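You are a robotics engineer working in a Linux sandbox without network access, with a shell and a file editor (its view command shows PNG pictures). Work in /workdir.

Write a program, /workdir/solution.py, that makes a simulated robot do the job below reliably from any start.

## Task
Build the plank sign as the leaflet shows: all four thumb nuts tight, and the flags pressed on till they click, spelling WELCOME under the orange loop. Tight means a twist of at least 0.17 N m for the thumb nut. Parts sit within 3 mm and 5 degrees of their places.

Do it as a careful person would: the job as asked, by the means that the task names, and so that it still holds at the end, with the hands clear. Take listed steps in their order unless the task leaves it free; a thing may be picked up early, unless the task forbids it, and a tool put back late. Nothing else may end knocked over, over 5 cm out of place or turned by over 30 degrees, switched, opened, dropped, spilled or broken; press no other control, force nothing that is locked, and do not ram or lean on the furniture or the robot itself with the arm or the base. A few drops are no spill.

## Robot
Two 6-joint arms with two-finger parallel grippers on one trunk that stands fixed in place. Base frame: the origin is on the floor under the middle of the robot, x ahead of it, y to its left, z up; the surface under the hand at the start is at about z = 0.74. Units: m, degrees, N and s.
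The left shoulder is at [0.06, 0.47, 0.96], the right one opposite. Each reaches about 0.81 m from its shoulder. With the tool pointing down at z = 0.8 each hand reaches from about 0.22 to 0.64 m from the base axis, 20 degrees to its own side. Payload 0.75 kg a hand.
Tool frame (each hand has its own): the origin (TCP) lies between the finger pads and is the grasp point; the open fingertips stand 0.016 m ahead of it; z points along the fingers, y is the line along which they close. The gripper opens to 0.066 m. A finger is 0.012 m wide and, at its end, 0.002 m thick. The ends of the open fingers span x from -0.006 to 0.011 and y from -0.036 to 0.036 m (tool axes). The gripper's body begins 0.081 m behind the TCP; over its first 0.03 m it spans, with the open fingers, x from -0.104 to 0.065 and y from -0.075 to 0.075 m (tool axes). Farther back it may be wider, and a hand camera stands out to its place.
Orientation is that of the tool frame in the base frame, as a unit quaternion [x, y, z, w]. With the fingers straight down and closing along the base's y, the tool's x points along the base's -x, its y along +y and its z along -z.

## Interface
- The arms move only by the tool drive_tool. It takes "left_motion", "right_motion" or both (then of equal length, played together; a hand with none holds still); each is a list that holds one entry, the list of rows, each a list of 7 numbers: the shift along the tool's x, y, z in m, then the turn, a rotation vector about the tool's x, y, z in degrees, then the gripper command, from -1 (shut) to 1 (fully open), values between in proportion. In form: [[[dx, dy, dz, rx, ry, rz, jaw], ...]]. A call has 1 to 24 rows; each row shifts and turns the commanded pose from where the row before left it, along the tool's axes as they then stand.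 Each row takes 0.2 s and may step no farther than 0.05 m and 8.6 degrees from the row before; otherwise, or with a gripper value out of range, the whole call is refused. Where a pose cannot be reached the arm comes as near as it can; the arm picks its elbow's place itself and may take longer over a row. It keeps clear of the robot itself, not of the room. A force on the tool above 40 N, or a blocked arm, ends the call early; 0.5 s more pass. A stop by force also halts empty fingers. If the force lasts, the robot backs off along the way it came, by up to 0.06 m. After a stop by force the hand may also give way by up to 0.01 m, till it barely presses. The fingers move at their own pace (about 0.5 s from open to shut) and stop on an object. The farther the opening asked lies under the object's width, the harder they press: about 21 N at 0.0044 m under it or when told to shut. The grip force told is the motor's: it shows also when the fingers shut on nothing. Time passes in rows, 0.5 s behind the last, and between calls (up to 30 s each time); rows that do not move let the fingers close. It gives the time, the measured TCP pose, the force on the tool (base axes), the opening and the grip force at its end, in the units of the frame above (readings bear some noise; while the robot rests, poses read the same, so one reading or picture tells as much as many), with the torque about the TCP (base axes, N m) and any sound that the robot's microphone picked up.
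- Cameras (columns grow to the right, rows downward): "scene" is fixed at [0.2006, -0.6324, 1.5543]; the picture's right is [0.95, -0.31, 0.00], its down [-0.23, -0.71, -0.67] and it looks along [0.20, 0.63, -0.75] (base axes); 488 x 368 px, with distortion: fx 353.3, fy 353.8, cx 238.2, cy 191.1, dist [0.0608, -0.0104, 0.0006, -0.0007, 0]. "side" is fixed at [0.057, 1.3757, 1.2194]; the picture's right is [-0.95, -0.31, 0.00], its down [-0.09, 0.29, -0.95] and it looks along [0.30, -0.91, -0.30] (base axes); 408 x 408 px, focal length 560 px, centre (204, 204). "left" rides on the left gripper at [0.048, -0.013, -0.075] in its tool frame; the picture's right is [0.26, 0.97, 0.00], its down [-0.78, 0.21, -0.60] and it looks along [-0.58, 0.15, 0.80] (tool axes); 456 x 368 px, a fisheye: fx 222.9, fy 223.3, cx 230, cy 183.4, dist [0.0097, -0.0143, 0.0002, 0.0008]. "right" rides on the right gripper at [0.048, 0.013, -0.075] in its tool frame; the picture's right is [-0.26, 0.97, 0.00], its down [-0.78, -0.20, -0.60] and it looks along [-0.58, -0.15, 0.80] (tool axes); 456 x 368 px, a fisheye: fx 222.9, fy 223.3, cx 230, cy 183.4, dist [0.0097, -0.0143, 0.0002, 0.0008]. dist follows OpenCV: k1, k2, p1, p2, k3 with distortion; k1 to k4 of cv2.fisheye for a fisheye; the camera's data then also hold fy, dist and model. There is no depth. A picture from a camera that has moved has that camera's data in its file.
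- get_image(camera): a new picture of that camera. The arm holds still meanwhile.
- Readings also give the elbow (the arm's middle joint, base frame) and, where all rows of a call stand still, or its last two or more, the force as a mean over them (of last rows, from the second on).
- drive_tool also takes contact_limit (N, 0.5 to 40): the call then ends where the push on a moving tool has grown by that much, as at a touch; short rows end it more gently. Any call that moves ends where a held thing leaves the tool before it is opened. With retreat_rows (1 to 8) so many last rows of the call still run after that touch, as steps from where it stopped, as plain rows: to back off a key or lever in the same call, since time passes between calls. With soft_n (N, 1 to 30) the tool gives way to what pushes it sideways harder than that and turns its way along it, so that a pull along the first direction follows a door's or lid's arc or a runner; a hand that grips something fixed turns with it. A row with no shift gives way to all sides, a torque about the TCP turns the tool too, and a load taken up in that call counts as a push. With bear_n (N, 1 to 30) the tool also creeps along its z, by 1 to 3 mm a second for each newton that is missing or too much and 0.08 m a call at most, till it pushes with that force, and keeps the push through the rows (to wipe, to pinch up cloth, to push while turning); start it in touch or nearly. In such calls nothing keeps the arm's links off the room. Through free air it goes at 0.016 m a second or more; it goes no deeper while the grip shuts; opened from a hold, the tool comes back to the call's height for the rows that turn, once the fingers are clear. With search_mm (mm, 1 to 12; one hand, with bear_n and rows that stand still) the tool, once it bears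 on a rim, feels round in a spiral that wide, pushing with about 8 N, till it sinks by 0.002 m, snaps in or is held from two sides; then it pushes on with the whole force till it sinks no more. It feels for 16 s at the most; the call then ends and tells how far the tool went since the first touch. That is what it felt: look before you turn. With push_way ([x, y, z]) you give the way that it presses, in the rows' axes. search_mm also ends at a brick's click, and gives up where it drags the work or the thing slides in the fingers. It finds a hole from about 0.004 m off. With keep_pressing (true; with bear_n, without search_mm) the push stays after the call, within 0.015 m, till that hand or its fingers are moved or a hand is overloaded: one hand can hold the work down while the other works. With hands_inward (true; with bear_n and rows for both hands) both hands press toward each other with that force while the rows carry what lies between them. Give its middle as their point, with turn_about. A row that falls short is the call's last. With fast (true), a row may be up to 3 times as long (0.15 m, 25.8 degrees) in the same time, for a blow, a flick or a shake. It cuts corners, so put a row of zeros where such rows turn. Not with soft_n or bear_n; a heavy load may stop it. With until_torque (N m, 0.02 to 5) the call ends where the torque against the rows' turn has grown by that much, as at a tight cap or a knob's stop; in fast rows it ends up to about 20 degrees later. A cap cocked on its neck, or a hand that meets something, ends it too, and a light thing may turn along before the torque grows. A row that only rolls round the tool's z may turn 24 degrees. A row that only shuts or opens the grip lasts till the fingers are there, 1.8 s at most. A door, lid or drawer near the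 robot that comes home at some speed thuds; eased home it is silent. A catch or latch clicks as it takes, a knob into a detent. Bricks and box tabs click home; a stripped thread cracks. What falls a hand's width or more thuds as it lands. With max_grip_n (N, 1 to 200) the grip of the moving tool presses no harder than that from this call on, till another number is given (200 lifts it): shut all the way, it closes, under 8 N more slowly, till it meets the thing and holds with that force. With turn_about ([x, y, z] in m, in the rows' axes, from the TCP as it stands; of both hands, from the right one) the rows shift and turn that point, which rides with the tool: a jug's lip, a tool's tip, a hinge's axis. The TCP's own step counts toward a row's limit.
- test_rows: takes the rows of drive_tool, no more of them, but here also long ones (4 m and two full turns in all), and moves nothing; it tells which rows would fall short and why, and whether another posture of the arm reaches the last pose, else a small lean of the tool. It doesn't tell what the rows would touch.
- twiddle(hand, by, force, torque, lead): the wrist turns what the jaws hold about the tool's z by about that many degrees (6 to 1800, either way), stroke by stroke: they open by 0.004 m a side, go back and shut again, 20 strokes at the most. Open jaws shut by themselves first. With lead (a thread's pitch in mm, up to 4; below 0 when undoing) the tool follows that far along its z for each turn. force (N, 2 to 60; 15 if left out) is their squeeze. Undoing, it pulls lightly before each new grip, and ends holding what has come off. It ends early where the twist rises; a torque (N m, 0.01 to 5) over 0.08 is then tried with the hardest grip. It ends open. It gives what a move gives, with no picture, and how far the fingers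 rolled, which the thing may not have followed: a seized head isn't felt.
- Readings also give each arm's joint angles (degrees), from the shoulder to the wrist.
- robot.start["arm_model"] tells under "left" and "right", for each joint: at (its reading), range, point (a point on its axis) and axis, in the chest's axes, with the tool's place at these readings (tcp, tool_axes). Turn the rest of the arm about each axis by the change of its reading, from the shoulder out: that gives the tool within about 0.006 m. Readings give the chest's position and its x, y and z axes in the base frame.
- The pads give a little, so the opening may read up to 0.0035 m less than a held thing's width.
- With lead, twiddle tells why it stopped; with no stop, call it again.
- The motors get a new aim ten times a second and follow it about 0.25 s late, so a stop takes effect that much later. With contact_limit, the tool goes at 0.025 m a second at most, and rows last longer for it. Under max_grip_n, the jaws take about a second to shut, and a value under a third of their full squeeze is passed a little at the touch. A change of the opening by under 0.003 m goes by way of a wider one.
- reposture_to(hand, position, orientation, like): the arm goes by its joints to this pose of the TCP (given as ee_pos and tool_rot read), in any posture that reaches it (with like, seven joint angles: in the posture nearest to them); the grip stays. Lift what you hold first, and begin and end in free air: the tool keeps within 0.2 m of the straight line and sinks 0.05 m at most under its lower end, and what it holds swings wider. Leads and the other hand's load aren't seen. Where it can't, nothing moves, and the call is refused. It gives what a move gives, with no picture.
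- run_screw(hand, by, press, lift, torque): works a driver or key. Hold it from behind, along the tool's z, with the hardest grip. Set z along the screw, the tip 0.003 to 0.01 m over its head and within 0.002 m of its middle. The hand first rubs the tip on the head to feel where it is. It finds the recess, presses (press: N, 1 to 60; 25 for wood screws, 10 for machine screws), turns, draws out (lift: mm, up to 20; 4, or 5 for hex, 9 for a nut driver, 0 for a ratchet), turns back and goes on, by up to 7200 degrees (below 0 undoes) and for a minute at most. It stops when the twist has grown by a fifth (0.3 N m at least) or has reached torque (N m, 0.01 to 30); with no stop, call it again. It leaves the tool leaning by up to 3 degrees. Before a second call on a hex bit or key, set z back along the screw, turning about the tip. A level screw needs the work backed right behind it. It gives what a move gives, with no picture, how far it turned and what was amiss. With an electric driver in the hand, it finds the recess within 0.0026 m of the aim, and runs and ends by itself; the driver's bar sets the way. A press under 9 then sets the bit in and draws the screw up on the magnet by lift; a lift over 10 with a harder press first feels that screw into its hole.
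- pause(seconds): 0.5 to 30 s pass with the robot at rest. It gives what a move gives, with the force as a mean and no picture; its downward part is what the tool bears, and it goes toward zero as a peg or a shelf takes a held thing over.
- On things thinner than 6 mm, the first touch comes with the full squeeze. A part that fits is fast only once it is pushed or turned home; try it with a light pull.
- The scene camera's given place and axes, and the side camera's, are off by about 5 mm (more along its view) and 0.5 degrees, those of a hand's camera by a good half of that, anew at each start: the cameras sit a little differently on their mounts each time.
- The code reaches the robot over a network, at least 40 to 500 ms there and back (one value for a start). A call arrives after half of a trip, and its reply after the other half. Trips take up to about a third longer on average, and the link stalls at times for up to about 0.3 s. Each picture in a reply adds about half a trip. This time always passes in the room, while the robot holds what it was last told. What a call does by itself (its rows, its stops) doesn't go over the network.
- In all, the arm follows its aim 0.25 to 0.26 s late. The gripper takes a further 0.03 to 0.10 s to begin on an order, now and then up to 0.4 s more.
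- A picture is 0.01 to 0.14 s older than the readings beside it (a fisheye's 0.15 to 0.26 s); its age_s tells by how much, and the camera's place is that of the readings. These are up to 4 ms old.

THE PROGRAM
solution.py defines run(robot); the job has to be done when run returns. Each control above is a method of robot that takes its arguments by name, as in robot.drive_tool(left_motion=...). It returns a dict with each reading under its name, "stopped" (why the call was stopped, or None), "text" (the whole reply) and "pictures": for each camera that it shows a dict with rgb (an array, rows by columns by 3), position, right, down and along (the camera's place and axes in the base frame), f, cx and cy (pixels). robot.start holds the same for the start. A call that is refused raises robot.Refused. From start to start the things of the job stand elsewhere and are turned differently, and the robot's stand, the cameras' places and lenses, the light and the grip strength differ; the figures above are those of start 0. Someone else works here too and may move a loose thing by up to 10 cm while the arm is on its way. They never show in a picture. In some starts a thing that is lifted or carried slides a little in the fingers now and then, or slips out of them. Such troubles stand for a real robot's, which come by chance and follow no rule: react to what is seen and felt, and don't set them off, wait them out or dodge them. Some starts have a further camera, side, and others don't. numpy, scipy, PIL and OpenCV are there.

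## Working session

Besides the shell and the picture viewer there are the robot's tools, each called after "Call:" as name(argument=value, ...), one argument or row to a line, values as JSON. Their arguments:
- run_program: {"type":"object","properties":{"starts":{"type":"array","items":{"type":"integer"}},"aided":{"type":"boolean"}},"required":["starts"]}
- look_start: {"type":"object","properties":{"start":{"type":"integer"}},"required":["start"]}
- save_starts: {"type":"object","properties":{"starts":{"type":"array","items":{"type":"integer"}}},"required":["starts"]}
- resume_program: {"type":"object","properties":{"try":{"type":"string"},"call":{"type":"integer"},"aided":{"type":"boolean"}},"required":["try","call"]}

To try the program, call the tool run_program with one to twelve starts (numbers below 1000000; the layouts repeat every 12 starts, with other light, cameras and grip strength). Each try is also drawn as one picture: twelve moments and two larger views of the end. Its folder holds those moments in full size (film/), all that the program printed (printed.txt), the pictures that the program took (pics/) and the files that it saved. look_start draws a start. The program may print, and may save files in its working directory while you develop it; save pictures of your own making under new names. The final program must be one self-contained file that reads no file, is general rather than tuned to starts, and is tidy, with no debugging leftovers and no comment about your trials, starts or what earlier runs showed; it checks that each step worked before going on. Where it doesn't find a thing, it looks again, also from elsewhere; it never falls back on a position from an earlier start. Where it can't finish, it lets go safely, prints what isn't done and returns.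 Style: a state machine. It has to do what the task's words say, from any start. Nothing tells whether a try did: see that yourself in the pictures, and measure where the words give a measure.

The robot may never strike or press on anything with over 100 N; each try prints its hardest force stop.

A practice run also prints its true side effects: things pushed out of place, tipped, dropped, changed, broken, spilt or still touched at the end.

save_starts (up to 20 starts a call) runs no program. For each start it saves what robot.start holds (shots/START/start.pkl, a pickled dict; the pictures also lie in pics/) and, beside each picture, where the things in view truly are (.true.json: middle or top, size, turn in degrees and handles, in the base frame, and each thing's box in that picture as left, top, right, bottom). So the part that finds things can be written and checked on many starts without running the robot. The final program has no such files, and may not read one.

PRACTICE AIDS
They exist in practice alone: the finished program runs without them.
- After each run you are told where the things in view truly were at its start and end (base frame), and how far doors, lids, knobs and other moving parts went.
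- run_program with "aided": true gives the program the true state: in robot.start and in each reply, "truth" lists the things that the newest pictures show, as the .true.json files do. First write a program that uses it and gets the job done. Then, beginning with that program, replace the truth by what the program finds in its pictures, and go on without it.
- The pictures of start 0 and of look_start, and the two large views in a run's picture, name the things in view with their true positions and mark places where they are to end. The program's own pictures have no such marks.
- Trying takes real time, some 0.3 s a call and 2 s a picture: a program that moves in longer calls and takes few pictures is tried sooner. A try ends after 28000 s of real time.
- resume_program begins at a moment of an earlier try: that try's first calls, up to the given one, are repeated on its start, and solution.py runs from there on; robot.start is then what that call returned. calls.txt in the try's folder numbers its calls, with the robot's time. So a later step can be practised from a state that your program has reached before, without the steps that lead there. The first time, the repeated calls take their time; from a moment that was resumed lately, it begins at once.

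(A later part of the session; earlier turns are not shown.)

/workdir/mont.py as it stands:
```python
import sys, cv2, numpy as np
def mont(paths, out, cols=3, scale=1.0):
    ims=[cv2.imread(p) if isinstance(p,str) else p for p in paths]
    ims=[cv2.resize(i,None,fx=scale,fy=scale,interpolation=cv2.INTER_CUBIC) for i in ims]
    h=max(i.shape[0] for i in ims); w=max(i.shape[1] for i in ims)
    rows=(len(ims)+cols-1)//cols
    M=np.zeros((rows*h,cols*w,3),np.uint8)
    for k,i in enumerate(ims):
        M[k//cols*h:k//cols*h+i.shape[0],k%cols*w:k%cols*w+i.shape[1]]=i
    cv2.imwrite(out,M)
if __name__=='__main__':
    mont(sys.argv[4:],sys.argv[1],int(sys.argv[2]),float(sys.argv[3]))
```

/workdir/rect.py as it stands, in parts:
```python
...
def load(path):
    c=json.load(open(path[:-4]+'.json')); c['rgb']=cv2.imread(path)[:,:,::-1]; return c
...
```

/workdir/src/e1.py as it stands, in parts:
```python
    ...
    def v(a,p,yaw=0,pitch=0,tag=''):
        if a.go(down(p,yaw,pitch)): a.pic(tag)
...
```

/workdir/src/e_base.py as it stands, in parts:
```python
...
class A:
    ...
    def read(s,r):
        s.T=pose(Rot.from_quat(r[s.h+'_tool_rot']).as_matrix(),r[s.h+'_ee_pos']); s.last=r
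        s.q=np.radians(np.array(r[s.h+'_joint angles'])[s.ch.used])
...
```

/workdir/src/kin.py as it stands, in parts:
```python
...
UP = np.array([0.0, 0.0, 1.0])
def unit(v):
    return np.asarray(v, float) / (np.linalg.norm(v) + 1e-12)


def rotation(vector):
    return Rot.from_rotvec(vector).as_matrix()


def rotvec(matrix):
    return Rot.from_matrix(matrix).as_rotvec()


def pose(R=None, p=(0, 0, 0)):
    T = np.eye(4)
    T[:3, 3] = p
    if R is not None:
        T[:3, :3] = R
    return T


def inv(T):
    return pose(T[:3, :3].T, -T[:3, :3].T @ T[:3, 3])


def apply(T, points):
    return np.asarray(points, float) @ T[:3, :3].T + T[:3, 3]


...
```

View /workdir/v/a.png

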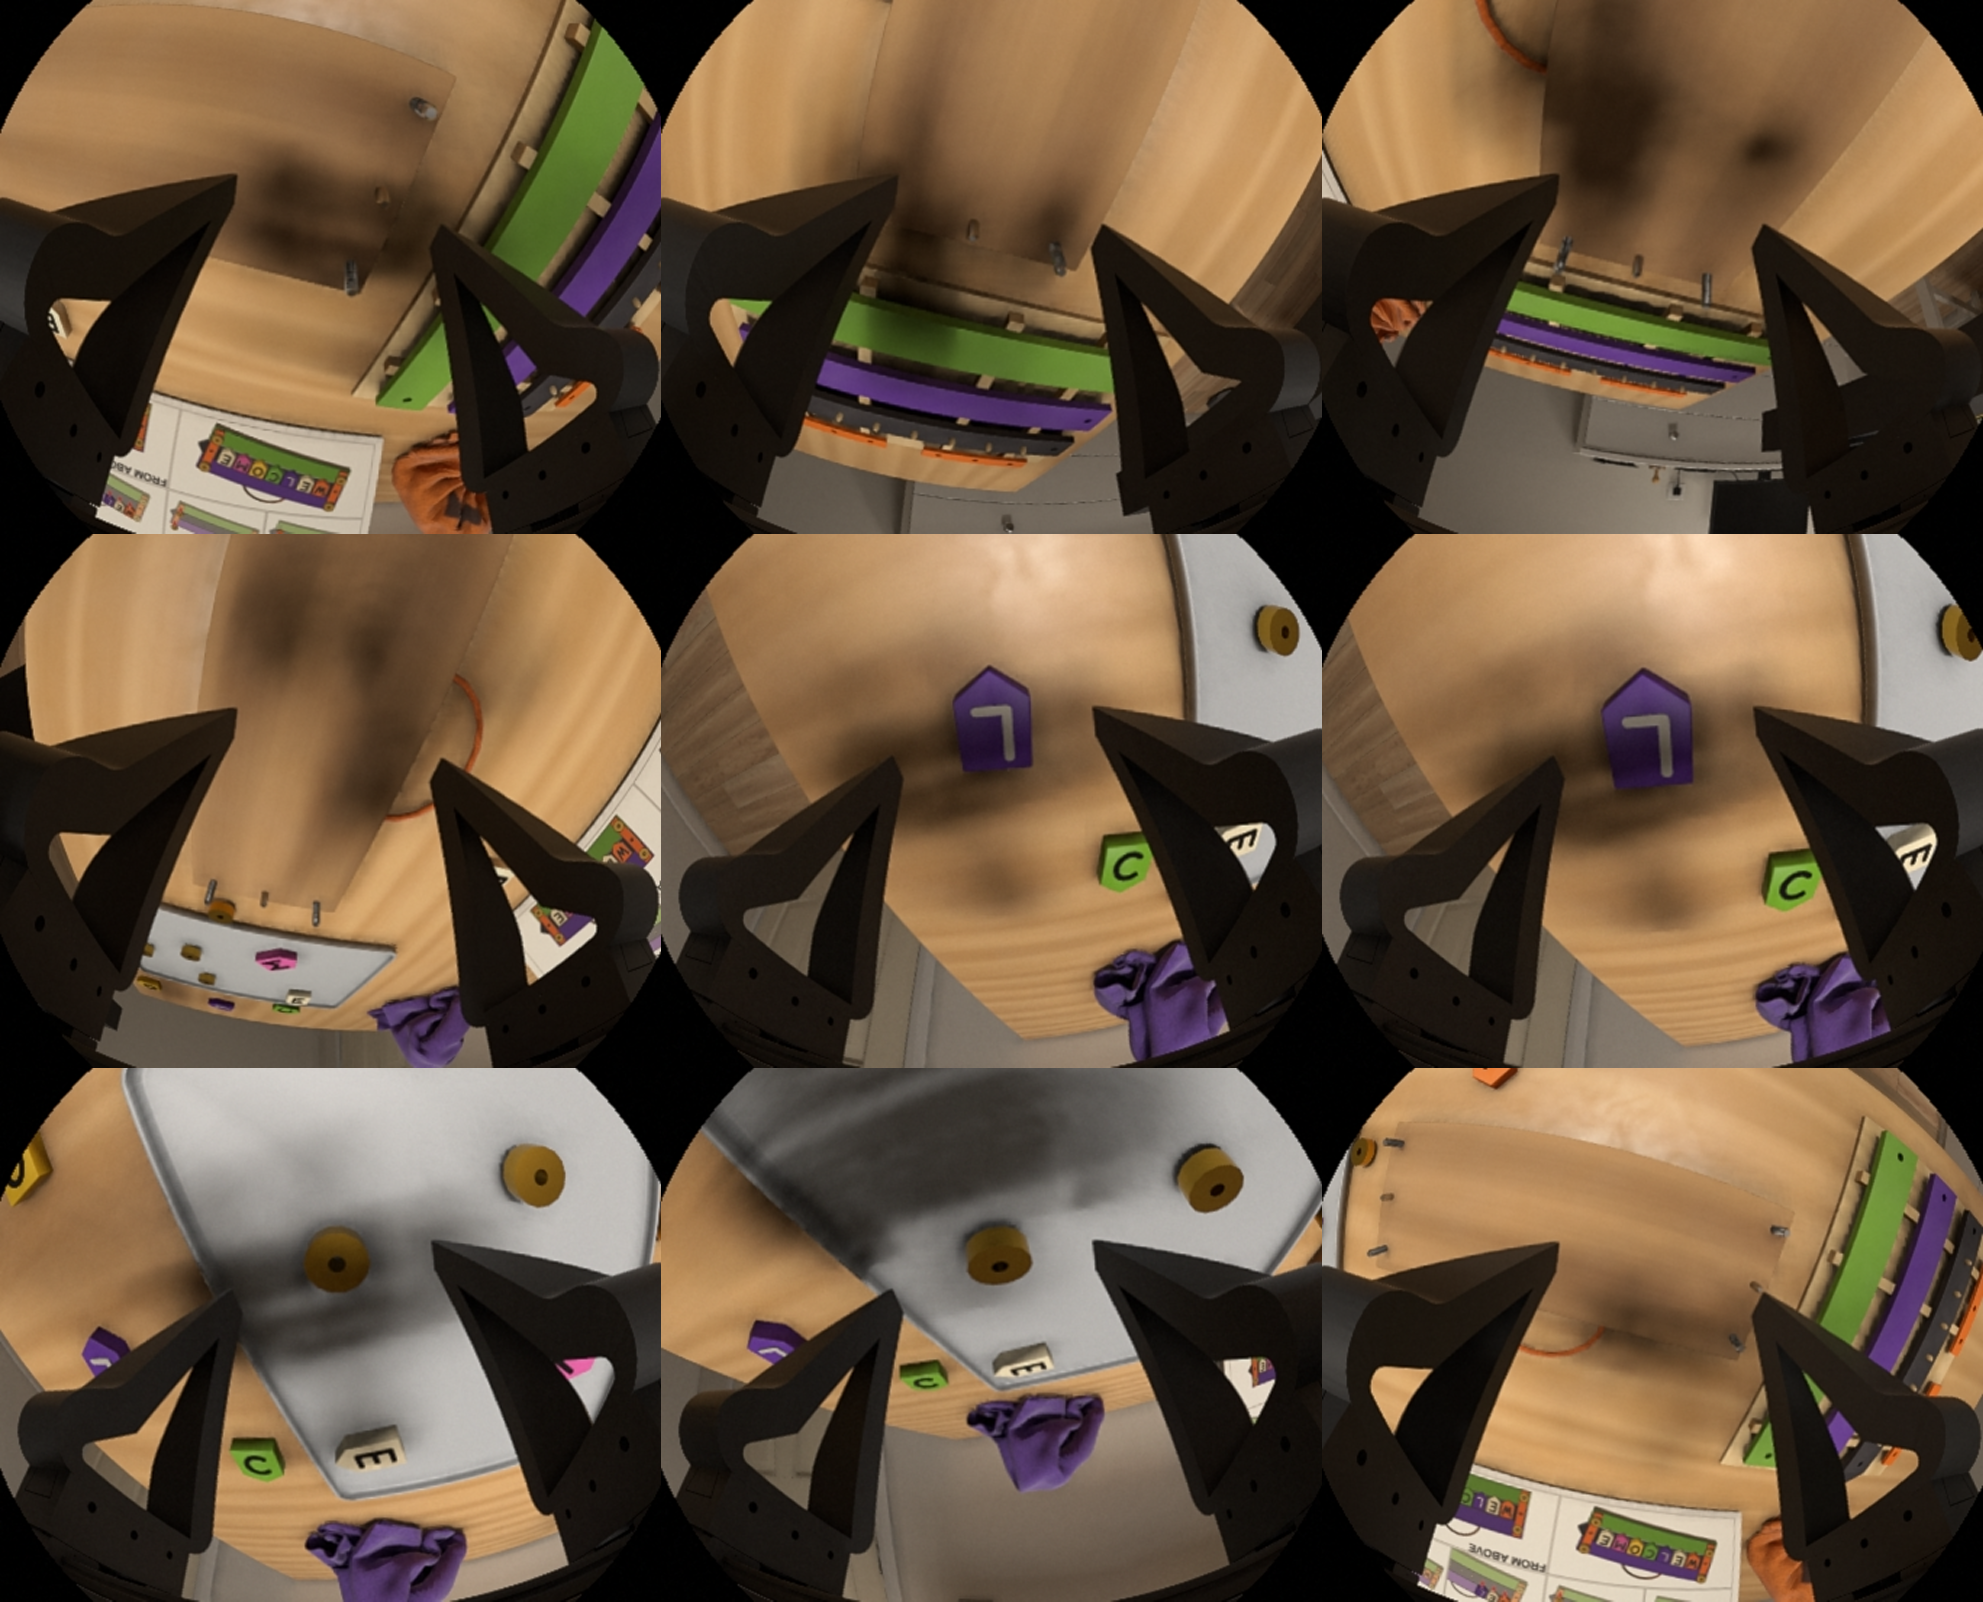

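View /workdir/v/b.png

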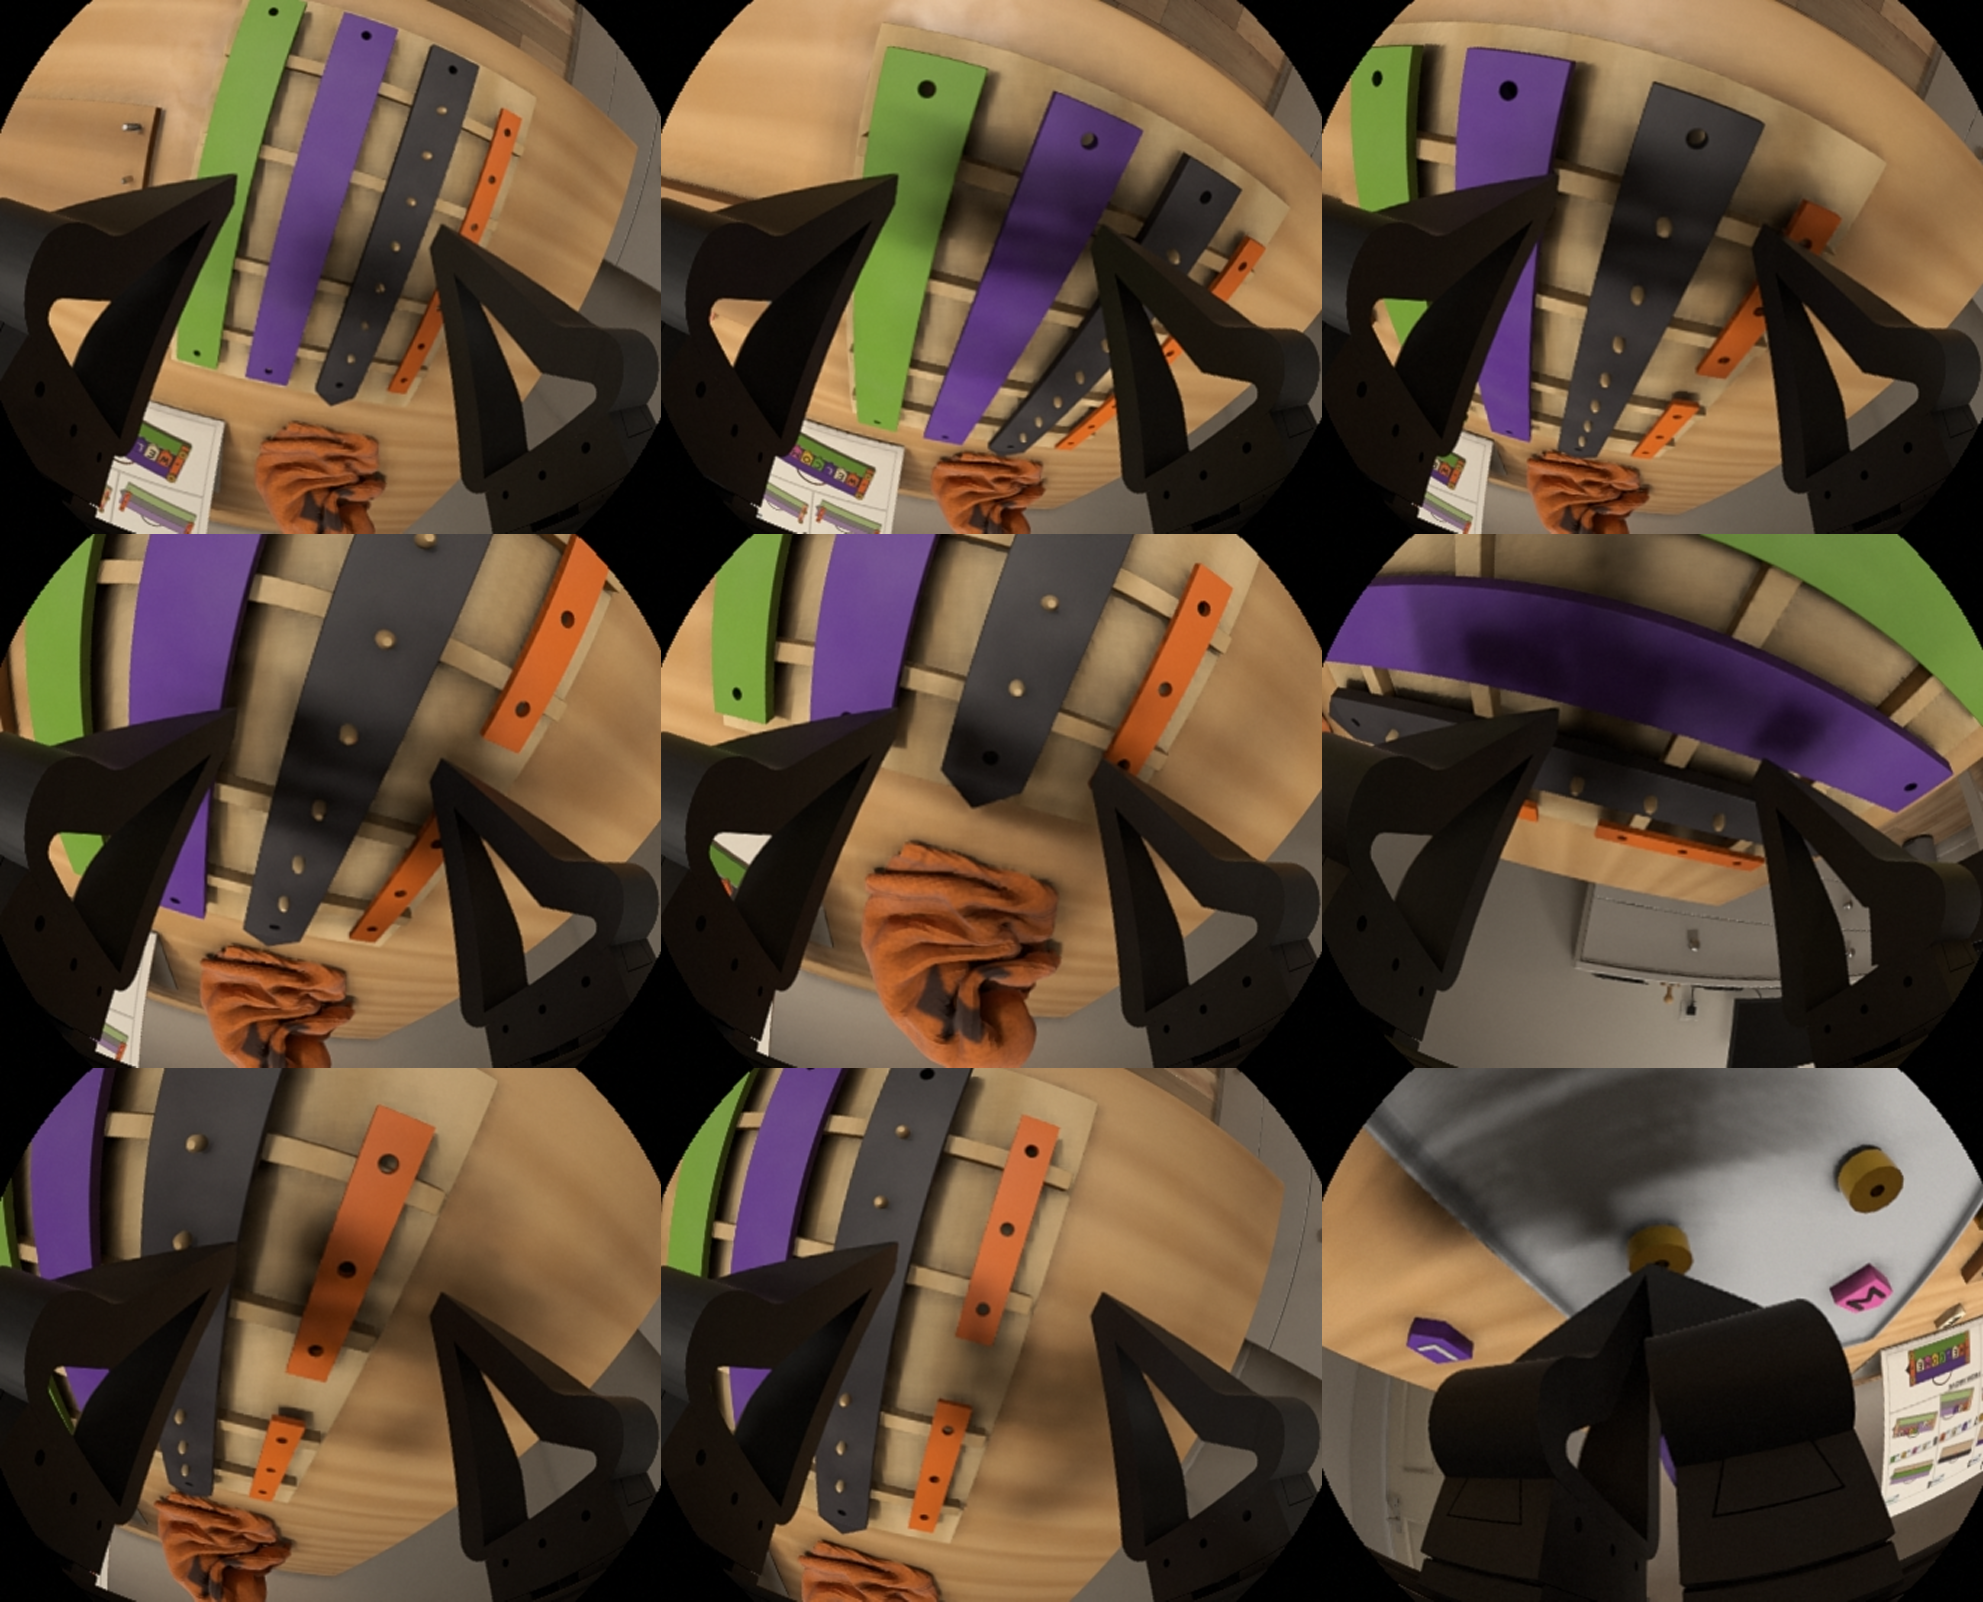

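```bash
cd /workdir; cat > src/cam.py <<'E'
import cv2


class View:
    """One picture with its lens; points are given in the camera's own frame."""

    def __init__(self, picture):
        axes = np.array([picture['right'], picture['down'], picture['along']], float).T
        self.T = pose(Rot.from_matrix(axes).as_matrix(), picture['position'])
        self.f = np.array([picture['f'], picture.get('fy', picture['f'])])
        self.c = np.array([picture['cx'], picture['cy']])
        self.dist = np.array(picture.get('dist', np.zeros(5)), float)
        self.fisheye = picture.get('model') == 'fisheye'
        self.rgb = np.asarray(picture['rgb'], np.float32)
        self.clear = np.ones(self.rgb.shape[:2], np.float32)

    def project(self, X):
        r = np.hypot(X[..., 0], X[..., 1]) + 1e-12
        k = self.dist
        if self.fisheye:
            t = np.arctan2(r, X[..., 2])
            q = t * t
            s = t * (1 + q * (k[0] + q * (k[1] + q * (k[2] + q * k[3])))) / r
        else:
            s = 1 / np.maximum(X[..., 2], 1e-3)
            q = np.minimum((r * s) ** 2, 3.0)
            s = s * (1 + q * (k[0] + q * k[1]))
        return self.c + self.f * X[..., :2] * s[..., None]

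    def rays(self, pixels):
        m = (np.asarray(pixels, float) - self.c) / self.f
        d = np.linalg.norm(m, axis=-1) + 1e-12
        k, t = self.dist, d.copy()
        for _ in range(8):
            q = t * t
            t = d / (1 + q * (k[0] + q * (k[1] + (q * (k[2] + q * k[3]) if self.fisheye else 0))))
        t = t if self.fisheye else np.arctan(t)
        return np.concatenate([m * (np.sin(t) / d)[..., None], np.cos(t)[..., None]], -1)


def sample(image, pixels, how=cv2.INTER_LINEAR):
    pixels = np.asarray(pixels, np.float32)
    grid = pixels.reshape(-1, pixels.shape[-2], 2) if pixels.ndim > 2 else pixels[:, None]
    out = cv2.remap(image, grid, None, how, borderMode=cv2.BORDER_CONSTANT)
    return out.reshape(pixels.shape[:-1] + image.shape[2:])
E
cat > geo1.py <<'E'
import pickle
exec(open('src/kin.py').read()); exec(open('src/cam.py').read())
from scipy.optimize import least_squares
from mont import mont
np.set_printoptions(precision=2,suppress=True,linewidth=200)
def rect(l,w,z,step=0.004):
    c=np.array([[-l/2,-w/2],[l/2,-w/2],[l/2,w/2],[-l/2,w/2]]); return poly(c,z,step)
def poly(c,z,step=0.004):
    P=[];N=[]
    for a,b in zip(c,np.roll(c,-1,0)):
        n=max(2,int(np.linalg.norm(b-a)/step)); t=(np.arange(n)+.5)/n; d=unit(b-a)
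        P+= [np.r_[a+(b-a)*u,z] for u in t]; N+=[[d[1],-d[0],0]]*n
    return np.array(P),np.array(N)
def sil(P,N,h,eye):
    P=P.copy(); face=((eye-P)*N).sum(1)>0; P[face,2]-=h; return P,N
def chroma(v):
    s=v.rgb+8; return s/s.sum(2,keepdims=True)
def ortho(v,T,o,w,h,res,ex=(1,0,0),ey=(0,-1,0)):
    u,vv=np.meshgrid((np.arange(w)-w/2)*res,(np.arange(h)-h/2)*res)
    P=np.array(o)+u[...,None]*np.array(ex)+vv[...,None]*np.array(ey)
    return np.clip(sample(v.rgb,v.project(apply(inv(T),P)),cv2.INTER_CUBIC),0,255).astype(np.uint8)[:,:,::-1].copy()
def delta(x): return pose(rotation(x[3:6]),x[:3])
def fitrack(v,T,bodies,ranges=(22,14,8,4,3,2,2)):
    ch=chroma(v); lum=v.rgb.mean(2)
    sc={'g':np.clip((ch[...,1]-ch[...,0]+.01)/.05,0,1),'p':np.clip((ch[...,2]-ch[...,1]-.01)/.06,0,1)}
    for rg in ranges:
        PP=[];NN=[];U=[]
        for col,P,N,h in bodies:
            P,N=sil(P,N,h,T[:3,3]); Ti=inv(T); u=v.project(apply(Ti,P)); t=v.project(apply(Ti,P+1e-4*np.cross(UP,N)))-u
            n=np.c_[t[:,1],-t[:,0]]; n/=np.linalg.norm(n,axis=1)[:,None]; n*=np.sign(((v.project(apply(Ti,P+1e-4*N))-u)*n).sum(1))[:,None]
            s=np.arange(-rg-2,rg+2.01,.5); px=u[:,None]+s[None,:,None]*n[:,None]
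            m=sample(sc[col],px); I=sample(v.rgb,px,cv2.INTER_CUBIC)
            g=np.linalg.norm(I[:,2:]-I[:,:-2],axis=2)[:,3:-3]; w=(m[:,:-8]-m[:,8:]).clip(0); e=g*w
            k=e.argmax(1).clip(1,e.shape[1]-2); r=np.arange(len(k)); a,b,c=g[r,k-1],g[r,k],g[r,k+1]
            off=s[4:-4][k]+.5*np.clip((a-c)/(2*(a-2*b+c)-1e-9),-1,1)
            ok=(w[r,k]>.7)&(I[r,k+8].mean(1)>55)&(u[:,0]>4)&(u[:,0]<451)&(u[:,1]>4)&(u[:,1]<363)
            PP.append(P[ok]);NN.append(n[ok]);U.append((u+off[:,None]*n)[ok])
        PP,NN,U=map(np.vstack,(PP,NN,U))
        f=lambda x:np.r_[((v.project(apply(inv(T@delta(x)),PP))-U)*NN).sum(1),x[:3]/.02,x[3:]/.2]
        r=least_squares(f,np.zeros(6),loss='cauchy',f_scale=max(.4,rg/6),x_scale=.01); T=T@delta(r.x)
    return T,len(PP),np.median(np.abs(r.fun))
if __name__=='__main__':
    log=pickle.load(open('runs/004_start0/log.pkl','rb'))
    for l in log[:34]:
        if l['kind']=='move': print(l['h'],l['C'][:3,3],(l['T'][:3,3]-l['C'][:3,3])*1000,np.degrees(rotvec(l['T'][:3,:3]@l['C'][:3,:3].T)),np.degrees(l['q']-l['qc']))
    Pz=[l for l in log if l['kind']=='pic']
    P,N=rect(.314,.041,.764)
    bodies=[('g',P+[.447,.399,0],N,.008),('p',P+[.447,.467,0],N,.008)]
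    out={}
    for i in list(range(1,5))+list(range(7,48)):
        p=Pz[i]; v=View(p['pic']); T,n,e=fitrack(v,v.T,bodies); out[i]=T
        tool=T@inv(v.T)@p['T']
        print(i,p['tag'],n,round(e,2),'tcp',(p['T'][:3,3]*1000).round(1),'err',(tool[:3,3]-p['T'][:3,3])*1000,np.degrees(rotvec(T[:3,:3]@v.T[:3,:3].T)),'q',np.degrees(p['q']).round(1))
    pickle.dump(out,open('v/T.pkl','wb'))
E
python3 geo1.py
```

```text
right [ 0.3 -0.3  1. ] [ 1.5  1.7 -0.2] [0.11 0.11 0.11] [ 0.02  0.43 -0.44  0.17 -0.02 -0.03]
left [0.4  0.17 0.92] [-0.6  1.   1.2] [ 0.03 -0.07  0.23] [-0.04 -0.4   0.42 -0.09 -0.19  0.27]
left [0.45 0.24 0.88] [ 0.7 -1.7  5.2] [-0.54 -0.18  0.3 ] [-0.01 -0.41 -0.38  0.47  0.34  0.26]
left [0.45 0.3  0.82] [-1.9 -2.6 -6.5] [-0.23  1.15  0.11] [ 0.15  1.1  -0.45  0.78  0.22 -0.19]
left [0.45 0.29 0.82] [-2.8  0.1 -3.9] [-0.08  0.73  0.  ] [-0.07  0.4   0.22  0.55  0.11 -0.39]
left [0.46 0.24 0.81] [-2.4 -2.1  0.3] [-0.46  0.16  0.03] [ 0.19 -0.31  0.37  0.56 -0.21 -0.09]
left [0.46 0.2  0.83] [-2.3 -1.6  2. ] [-0.32 -0.   -0.32] [ 0.17 -0.46  0.41  0.34 -0.07 -0.2 ]
left [0.42 0.47 0.92] [-2.2 -2.1 -9.5] [-0.76  1.21 -0.48] [-0.01  1.1   0.55  0.6  -0.39 -0.76]
left [0.33 0.44 0.82] [ 0.6 -2.2 -1.1] [-0.8   0.57 -0.23] [-0.15  0.63 -0.53  1.39  0.36 -1.49]
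left [0.33 0.54 0.8 ] [-2.7 -6.3 -0.6] [-1.26  0.23 -0.23] [ 0.31 -0.17  0.48  1.92  0.15 -1.45]
left [0.45 0.54 0.8 ] [-2.6 -4.3 -1.6] [-1.26  0.   -0.11] [-0.05 -0.16  0.8   1.71 -0.37 -1.31]
left [0.57 0.54 0.82] [-2.2 -3.5 -2.8] [-1.26  0.23 -0.11] [-0.15  0.01  0.71  1.31 -0.27 -0.7 ]
left [0.42 0.48 0.8 ] [ 1.  -3.6 -4.2] [-1.    0.53 -0.13] [-0.09  0.76 -0.55  1.41 -0.33 -1.18]
left [0.37 0.6  0.8 ] [-0.9 -5.9 -2.2] [-0.92 -0.34  0.  ] [ 0.26 -0.07  0.79  1.63 -0.65 -0.91]
left [0.4  0.6  0.84] [-1.7 -5.1 -3. ] [-1.19 -0.3  -0.14] [ 0.06 -0.04  0.94  1.19 -0.79 -0.82]
left [0.4  0.42 0.83] [-0.1 -2.9 -4.2] [-0.8   1.26 -0.34] [-0.07  1.15 -0.75  1.29  0.66 -1.31]
left [0.4  0.42 0.83] [-1.3 -2.9 -4.2] [-0.8   1.15 -0.23] [-0.04  0.98 -0.38  1.29  0.46 -1.29]
left [0.4  0.42 0.83] [-2.5 -2.9 -4.1] [-0.8   1.15 -0.23] [-0.02  0.81 -0.11  1.29  0.36 -1.26]
1 board 105 0.16 tcp [399.4 171.  921.2] err [ 0.95 -3.28 -1.66] [ 0.61 -0.71  3.33] q [37.4 30.  74.6  9.  87.3 36.3]
2 board 146 0.14 tcp [450.7 238.3 885.2] err [ 0.3  -2.42 -2.17] [ 0.71 -0.75  3.04] q [27.5 33.4 75.9  7.4 83.7 26.1]
3 stud 85 0.14 tcp [448.1 297.4 813.5] err [-5.84 -5.4   6.46] [-1.5  -0.55  3.24] q [ 23.7  27.6 100.4   0.8  52.9  23.3]
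4 stud 77 0.15 tcp [447.2 290.1 816.1] err [-0.4  -0.71 -0.91] [-0.32 -0.81  2.97] q [ 24.7  27.5 100.    0.6  53.2 114.3]
7 rack 238 0.19 tcp [417.8 467.9 910.5] err [ 2.72 -1.22 -0.24] [ 1.48 -0.46  2.83] q [ 0.  16.5 98.8  0.6 81.  -0.8]
8 rack 269 0.2 tcp [330.6 437.8 818.9] err [ 1.88 -2.17 -0.05] [ 0.93 -0.68  3.17] q [  6.2   5.4 136.    1.4  39.1   4.8]
9 rack 111 0.12 tcp [327.3 528.7 799.4] err [ 1.28  0.61 -0.25] [ 0.25 -0.71  3.18] q [-13.2   9.1 136.5   1.9  34.9 -15. ]
10 rack 65 0.1 tcp [447.4 530.7 798.4] err [-4.35  0.79  1.7 ] [ 0.84 -0.86  3.29] q [ -9.5  24.5 110.    1.7  45.8 -10.8]
11 rack 49 0.04 tcp [567.8 531.5 817.2] err [-0.28  0.15  0.35] [ 0.44 -0.91  3.15] q [-7.4 41.2 74.5  1.3 64.8 -8. ]
12 rack 95 0.09 tcp [421.  476.4 795.8] err [-17.73   2.5  -10.46] [15.48 -2.18  2.42] q [ 11.6  24.4 115.8 -31.1  49.9 123.8]
13 strap 12 0.11 tcp [369.1 591.1 797.8] err [-0.95  2.59  5.7 ] [2.16 0.61 0.98] q [-22.   16.6 124.3   1.6  39.2 -23.2]
14 strap 65 0.1 tcp [398.3 591.9 837. ] err [3.22 2.75 7.73] [ 2.83 -1.24  3.17] q [-17.2  25.9 100.9  -4.9  72.6 -15.4]
15 hyst 265 0.22 tcp [399.9 417.1 825.8] err [ 1.26 -0.65 -0.4 ] [-0.14 -0.71  3.11] q [  8.3  14.6 119.7   1.3  46.8   7. ]
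16 hyst 251 0.24 tcp [401.4 417.  826.7] err [ 1.44 -1.59 -0.87] [ 0.39 -0.76  3.16] q [  8.3  14.6 119.6   1.3  46.7   7. ]
17 hyst 257 0.21 tcp [407.8 416.2 829.9] err [ 0.36 -0.56 -0.04] [-0.29 -0.82  3.1 ] q [  8.3  14.7 118.5   1.3  47.1   7. ]
18 hyst 257 0.26 tcp [404.8 416.8 828.1] err [ 1.11 -0.91 -0.36] [ 0.02 -0.79  3.1 ] q [  8.2  14.8 118.9   1.3  47.    7. ]
19 hyst 264 0.25 tcp [399.  417.6 825.7] err [ 1.54 -1.43 -0.71] [ 0.42 -0.8   3.14] q [  8.2  14.5 120.    1.3  46.6   7. ]
20 hyst 257 0.25 tcp [395.  417.8 826.2] err [ 1.62 -1.44 -0.87] [ 0.42 -0.79  3.17] q [  8.3  13.8 120.9   1.3  46.2   7.2]
21 hyst 279 0.26 tcp [390.  418.2 826.2] err [ 1.39 -1.5  -0.85] [ 0.4  -0.78  3.11] q [  8.4  13.1 122.1   1.3  45.8   7.2]
22 hyst 259 0.26 tcp [392.  417.9 827.2] err [ 1.53 -1.69 -0.71] [ 0.38 -0.78  3.16] q [  8.4  13.  121.8   1.1  45.8   7.6]
23 hyst 267 0.27 tcp [398.  417.1 829.9] err [ 1.3  -0.86 -0.54] [-0.04 -0.76  3.1 ] q [  8.5  13.2 120.8   1.1  46.1   7.6]
24 hyst 262 0.25 tcp [399.1 420.2 830.2] err [ 1.69 -1.19 -0.55] [ 0.17 -0.73  3.12] q [  7.9  13.3 120.7   1.1  46.1   7. ]
25 hyst 242 0.24 tcp [399.7 425.1 830. ] err [ 1.76 -2.31 -0.83] [ 0.94 -0.78  3.19] q [  7.1  13.4 120.6   1.   46.1   6.2]
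26 hyst 249 0.26 tcp [399.8 423.3 830. ] err [ 1.73 -1.45 -0.82] [ 0.5  -0.77  3.18] q [  7.4  13.4 120.6   1.   46.1   6.6]
27 hyst 269 0.28 tcp [399.  418.3 829.7] err [ 1.3  -0.54 -0.37] [-0.22 -0.74  3.12] q [  8.3  13.4 120.6   1.   46.1   7.4]
28 hyst 258 0.26 tcp [398.8 413.6 830.3] err [ 1.52 -0.87 -0.52] [-0.16 -0.75  3.13] q [  9.   13.4 120.5   1.   46.2   8.2]
29 hyst 263 0.25 tcp [398.5 408.7 830.2] err [ 1.57 -1.25 -0.73] [ 0.18 -0.73  3.16] q [  9.8  13.5 120.4   1.   46.2   9. ]
30 hyst 267 0.22 tcp [399.4 410.8 830.6] err [ 1.46 -1.26 -0.41] [-0.02 -0.75  3.13] q [  9.5  13.5 120.3   1.   46.3   8.6]
31 hyst 259 0.25 tcp [400.2 414.9 830.3] err [ 1.62 -1.31 -0.62] [ 0.17 -0.74  3.14] q [  8.8  13.5 120.2   1.   46.3   7.9]
32 hyst 266 0.25 tcp [398.4 416.1 830.6] err [ 1.51 -1.1  -0.59] [ 0.09 -0.76  3.15] q [  8.6  13.5 120.2   1.   46.9   7.7]
33 hyst 259 0.25 tcp [396.3 416.6 833.1] err [ 1.39 -1.22 -0.48] [ 0.19 -0.75  3.11] q [  8.6  13.1 120.1   1.   47.9   7.7]
34 hyst 270 0.27 tcp [398.5 416.3 833.9] err [ 1.52 -0.68 -0.49] [-0.07 -0.75  3.1 ] q [  8.6  13.1 120.1   1.   47.4   7.7]
35 hyst 271 0.24 tcp [401.5 416.2 832.4] err [ 1.28 -1.11 -0.49] [-0.05 -0.75  3.13] q [  8.5  13.3 120.1   1.   46.4   7.6]
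36 hyst 263 0.24 tcp [401.8 416.4 828.2] err [ 1.52 -1.02 -0.49] [ 0.04 -0.72  3.16] q [  8.5  13.9 120.3   1.   45.6   7.6]
37 hyst 272 0.29 tcp [401.9 416.4 823.2] err [ 1.33 -0.81 -0.56] [-0.19 -0.74  3.11] q [  8.5  14.6 120.4   1.   44.9   7.6]
38 hyst 257 0.24 tcp [400.4 416.7 823. ] err [ 1.5  -0.83 -0.3 ] [-0.1  -0.81  3.12] q [  8.5  14.7 120.4   1.   45.2   7.6]
39 hyst 265 0.26 tcp [398.2 417.1 824.7] err [ 1.56 -1.38 -0.77] [ 0.27 -0.78  3.13] q [  8.5  14.4 120.4   1.   46.    7.6]
40 hyst 264 0.23 tcp [398.1 417.4 825. ] err [ 1.58 -1.29 -0.64] [ 0.24 -0.75  3.14] q [  8.5  14.3 120.4   0.9  46.1   9.4]
41 hyst 273 0.23 tcp [398.1 416.9 825.5] err [ 1.46 -1.14 -0.79] [ 0.13 -0.76  3.12] q [  8.5  14.2 120.4   1.1  46.1  10.4]
42 hyst 266 0.21 tcp [398.6 417.4 825.7] err [ 1.62 -1.25 -0.85] [ 0.3  -0.77  3.13] q [  8.4  14.2 120.4   0.9  46.1   9.6]
43 hyst 261 0.23 tcp [398.8 417.3 826. ] err [ 1.57 -1.58 -0.65] [ 0.41 -0.8   3.14] q [  8.4  14.1 120.5   1.   46.    8. ]
44 hyst 251 0.27 tcp [398.  417.2 826.7] err [ 1.74 -1.8  -0.91] [ 0.66 -0.77  3.19] q [  8.4  14.  120.4   1.1  46.3   6. ]
45 hyst 239 0.23 tcp [398.7 416.6 827.2] err [ 1.63 -1.79 -0.72] [ 0.39 -0.76  3.16] q [  8.4  14.  120.5   1.3  46.    4. ]
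46 hyst 263 0.26 tcp [399.2 417.4 827.2] err [ 1.53 -1.27 -0.86] [ 0.17 -0.75  3.11] q [  8.4  13.9 120.4   1.1  46.    5.8]
47 hyst 268 0.24 tcp [399.  417.1 827.5] err [ 1.38 -0.81 -0.51] [-0.08 -0.73  3.15] q [  8.4  13.9 120.4   1.2  46.1   7.1]
```

```bash
cd /workdir; cat > geo2.py <<'E'
from geo1 import *
log=pickle.load(open('runs/004_start0/log.pkl','rb')); Pz=[l for l in log if l['kind']=='pic']; Ts=pickle.load(open('v/T.pkl','rb'))
def corr(i):
    v=View(Pz[i]['pic']); p=Pz[i]['T'][:3,3]
    Rr=rotation(np.radians([0.2,-0.75,3.13])); return v,pose(Rr,p-Rr@p+[0.0014,-0.0012,-0.0006])@v.T
def grid(im,o,res,step=0.01):
    h,w=im.shape[:2]
    for k in np.arange(-40,41):
        x=int(round(w/2+k*step/res)); y=int(round(h/2+k*step/res))
        cv2.line(im,(x,0),(x,6+6*(k%5==0)),(255,255,255),1); cv2.line(im,(0,y),(6+6*(k%5==0),y),(255,255,255),1)
    return im
if __name__=='__main__':
    res=0.0002; ims=[]
    for i,o in((8,[.447,.467,.764]),(7,[.447,.535,.764]),(10,[.447,.535,.764]),(11,[.447,.535,.764])):
        v,T=corr(i); T=Ts[i] if i in(7,8) else T
        ims.append(grid(ortho(v,T,o,1800,260,res),o,res))
    row=[]
    for i,o in((13,[.372,.597,.761]),(14,[.372,.597,.761])):
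        v,T=corr(i); row.append(grid(ortho(v,T,o,900,260,res),o,res))
    ims.append(np.hstack(row))
    cv2.imwrite('v/a.png',np.vstack(ims))
    ims=[]
    for i in (2,3):
        v,T=corr(i); o=[.451,.174,.750]; ims.append(grid(ortho(v,T,o,1800,850,res,ex=(np.cos(np.radians(-89)),np.sin(np.radians(-89)),0),ey=(np.sin(np.radians(-89)),-np.cos(np.radians(-89)),0)),o,res))
    cv2.imwrite('v/b.png',np.vstack(ims))
E
python3 geo2.py
```

```text
(no output)
```

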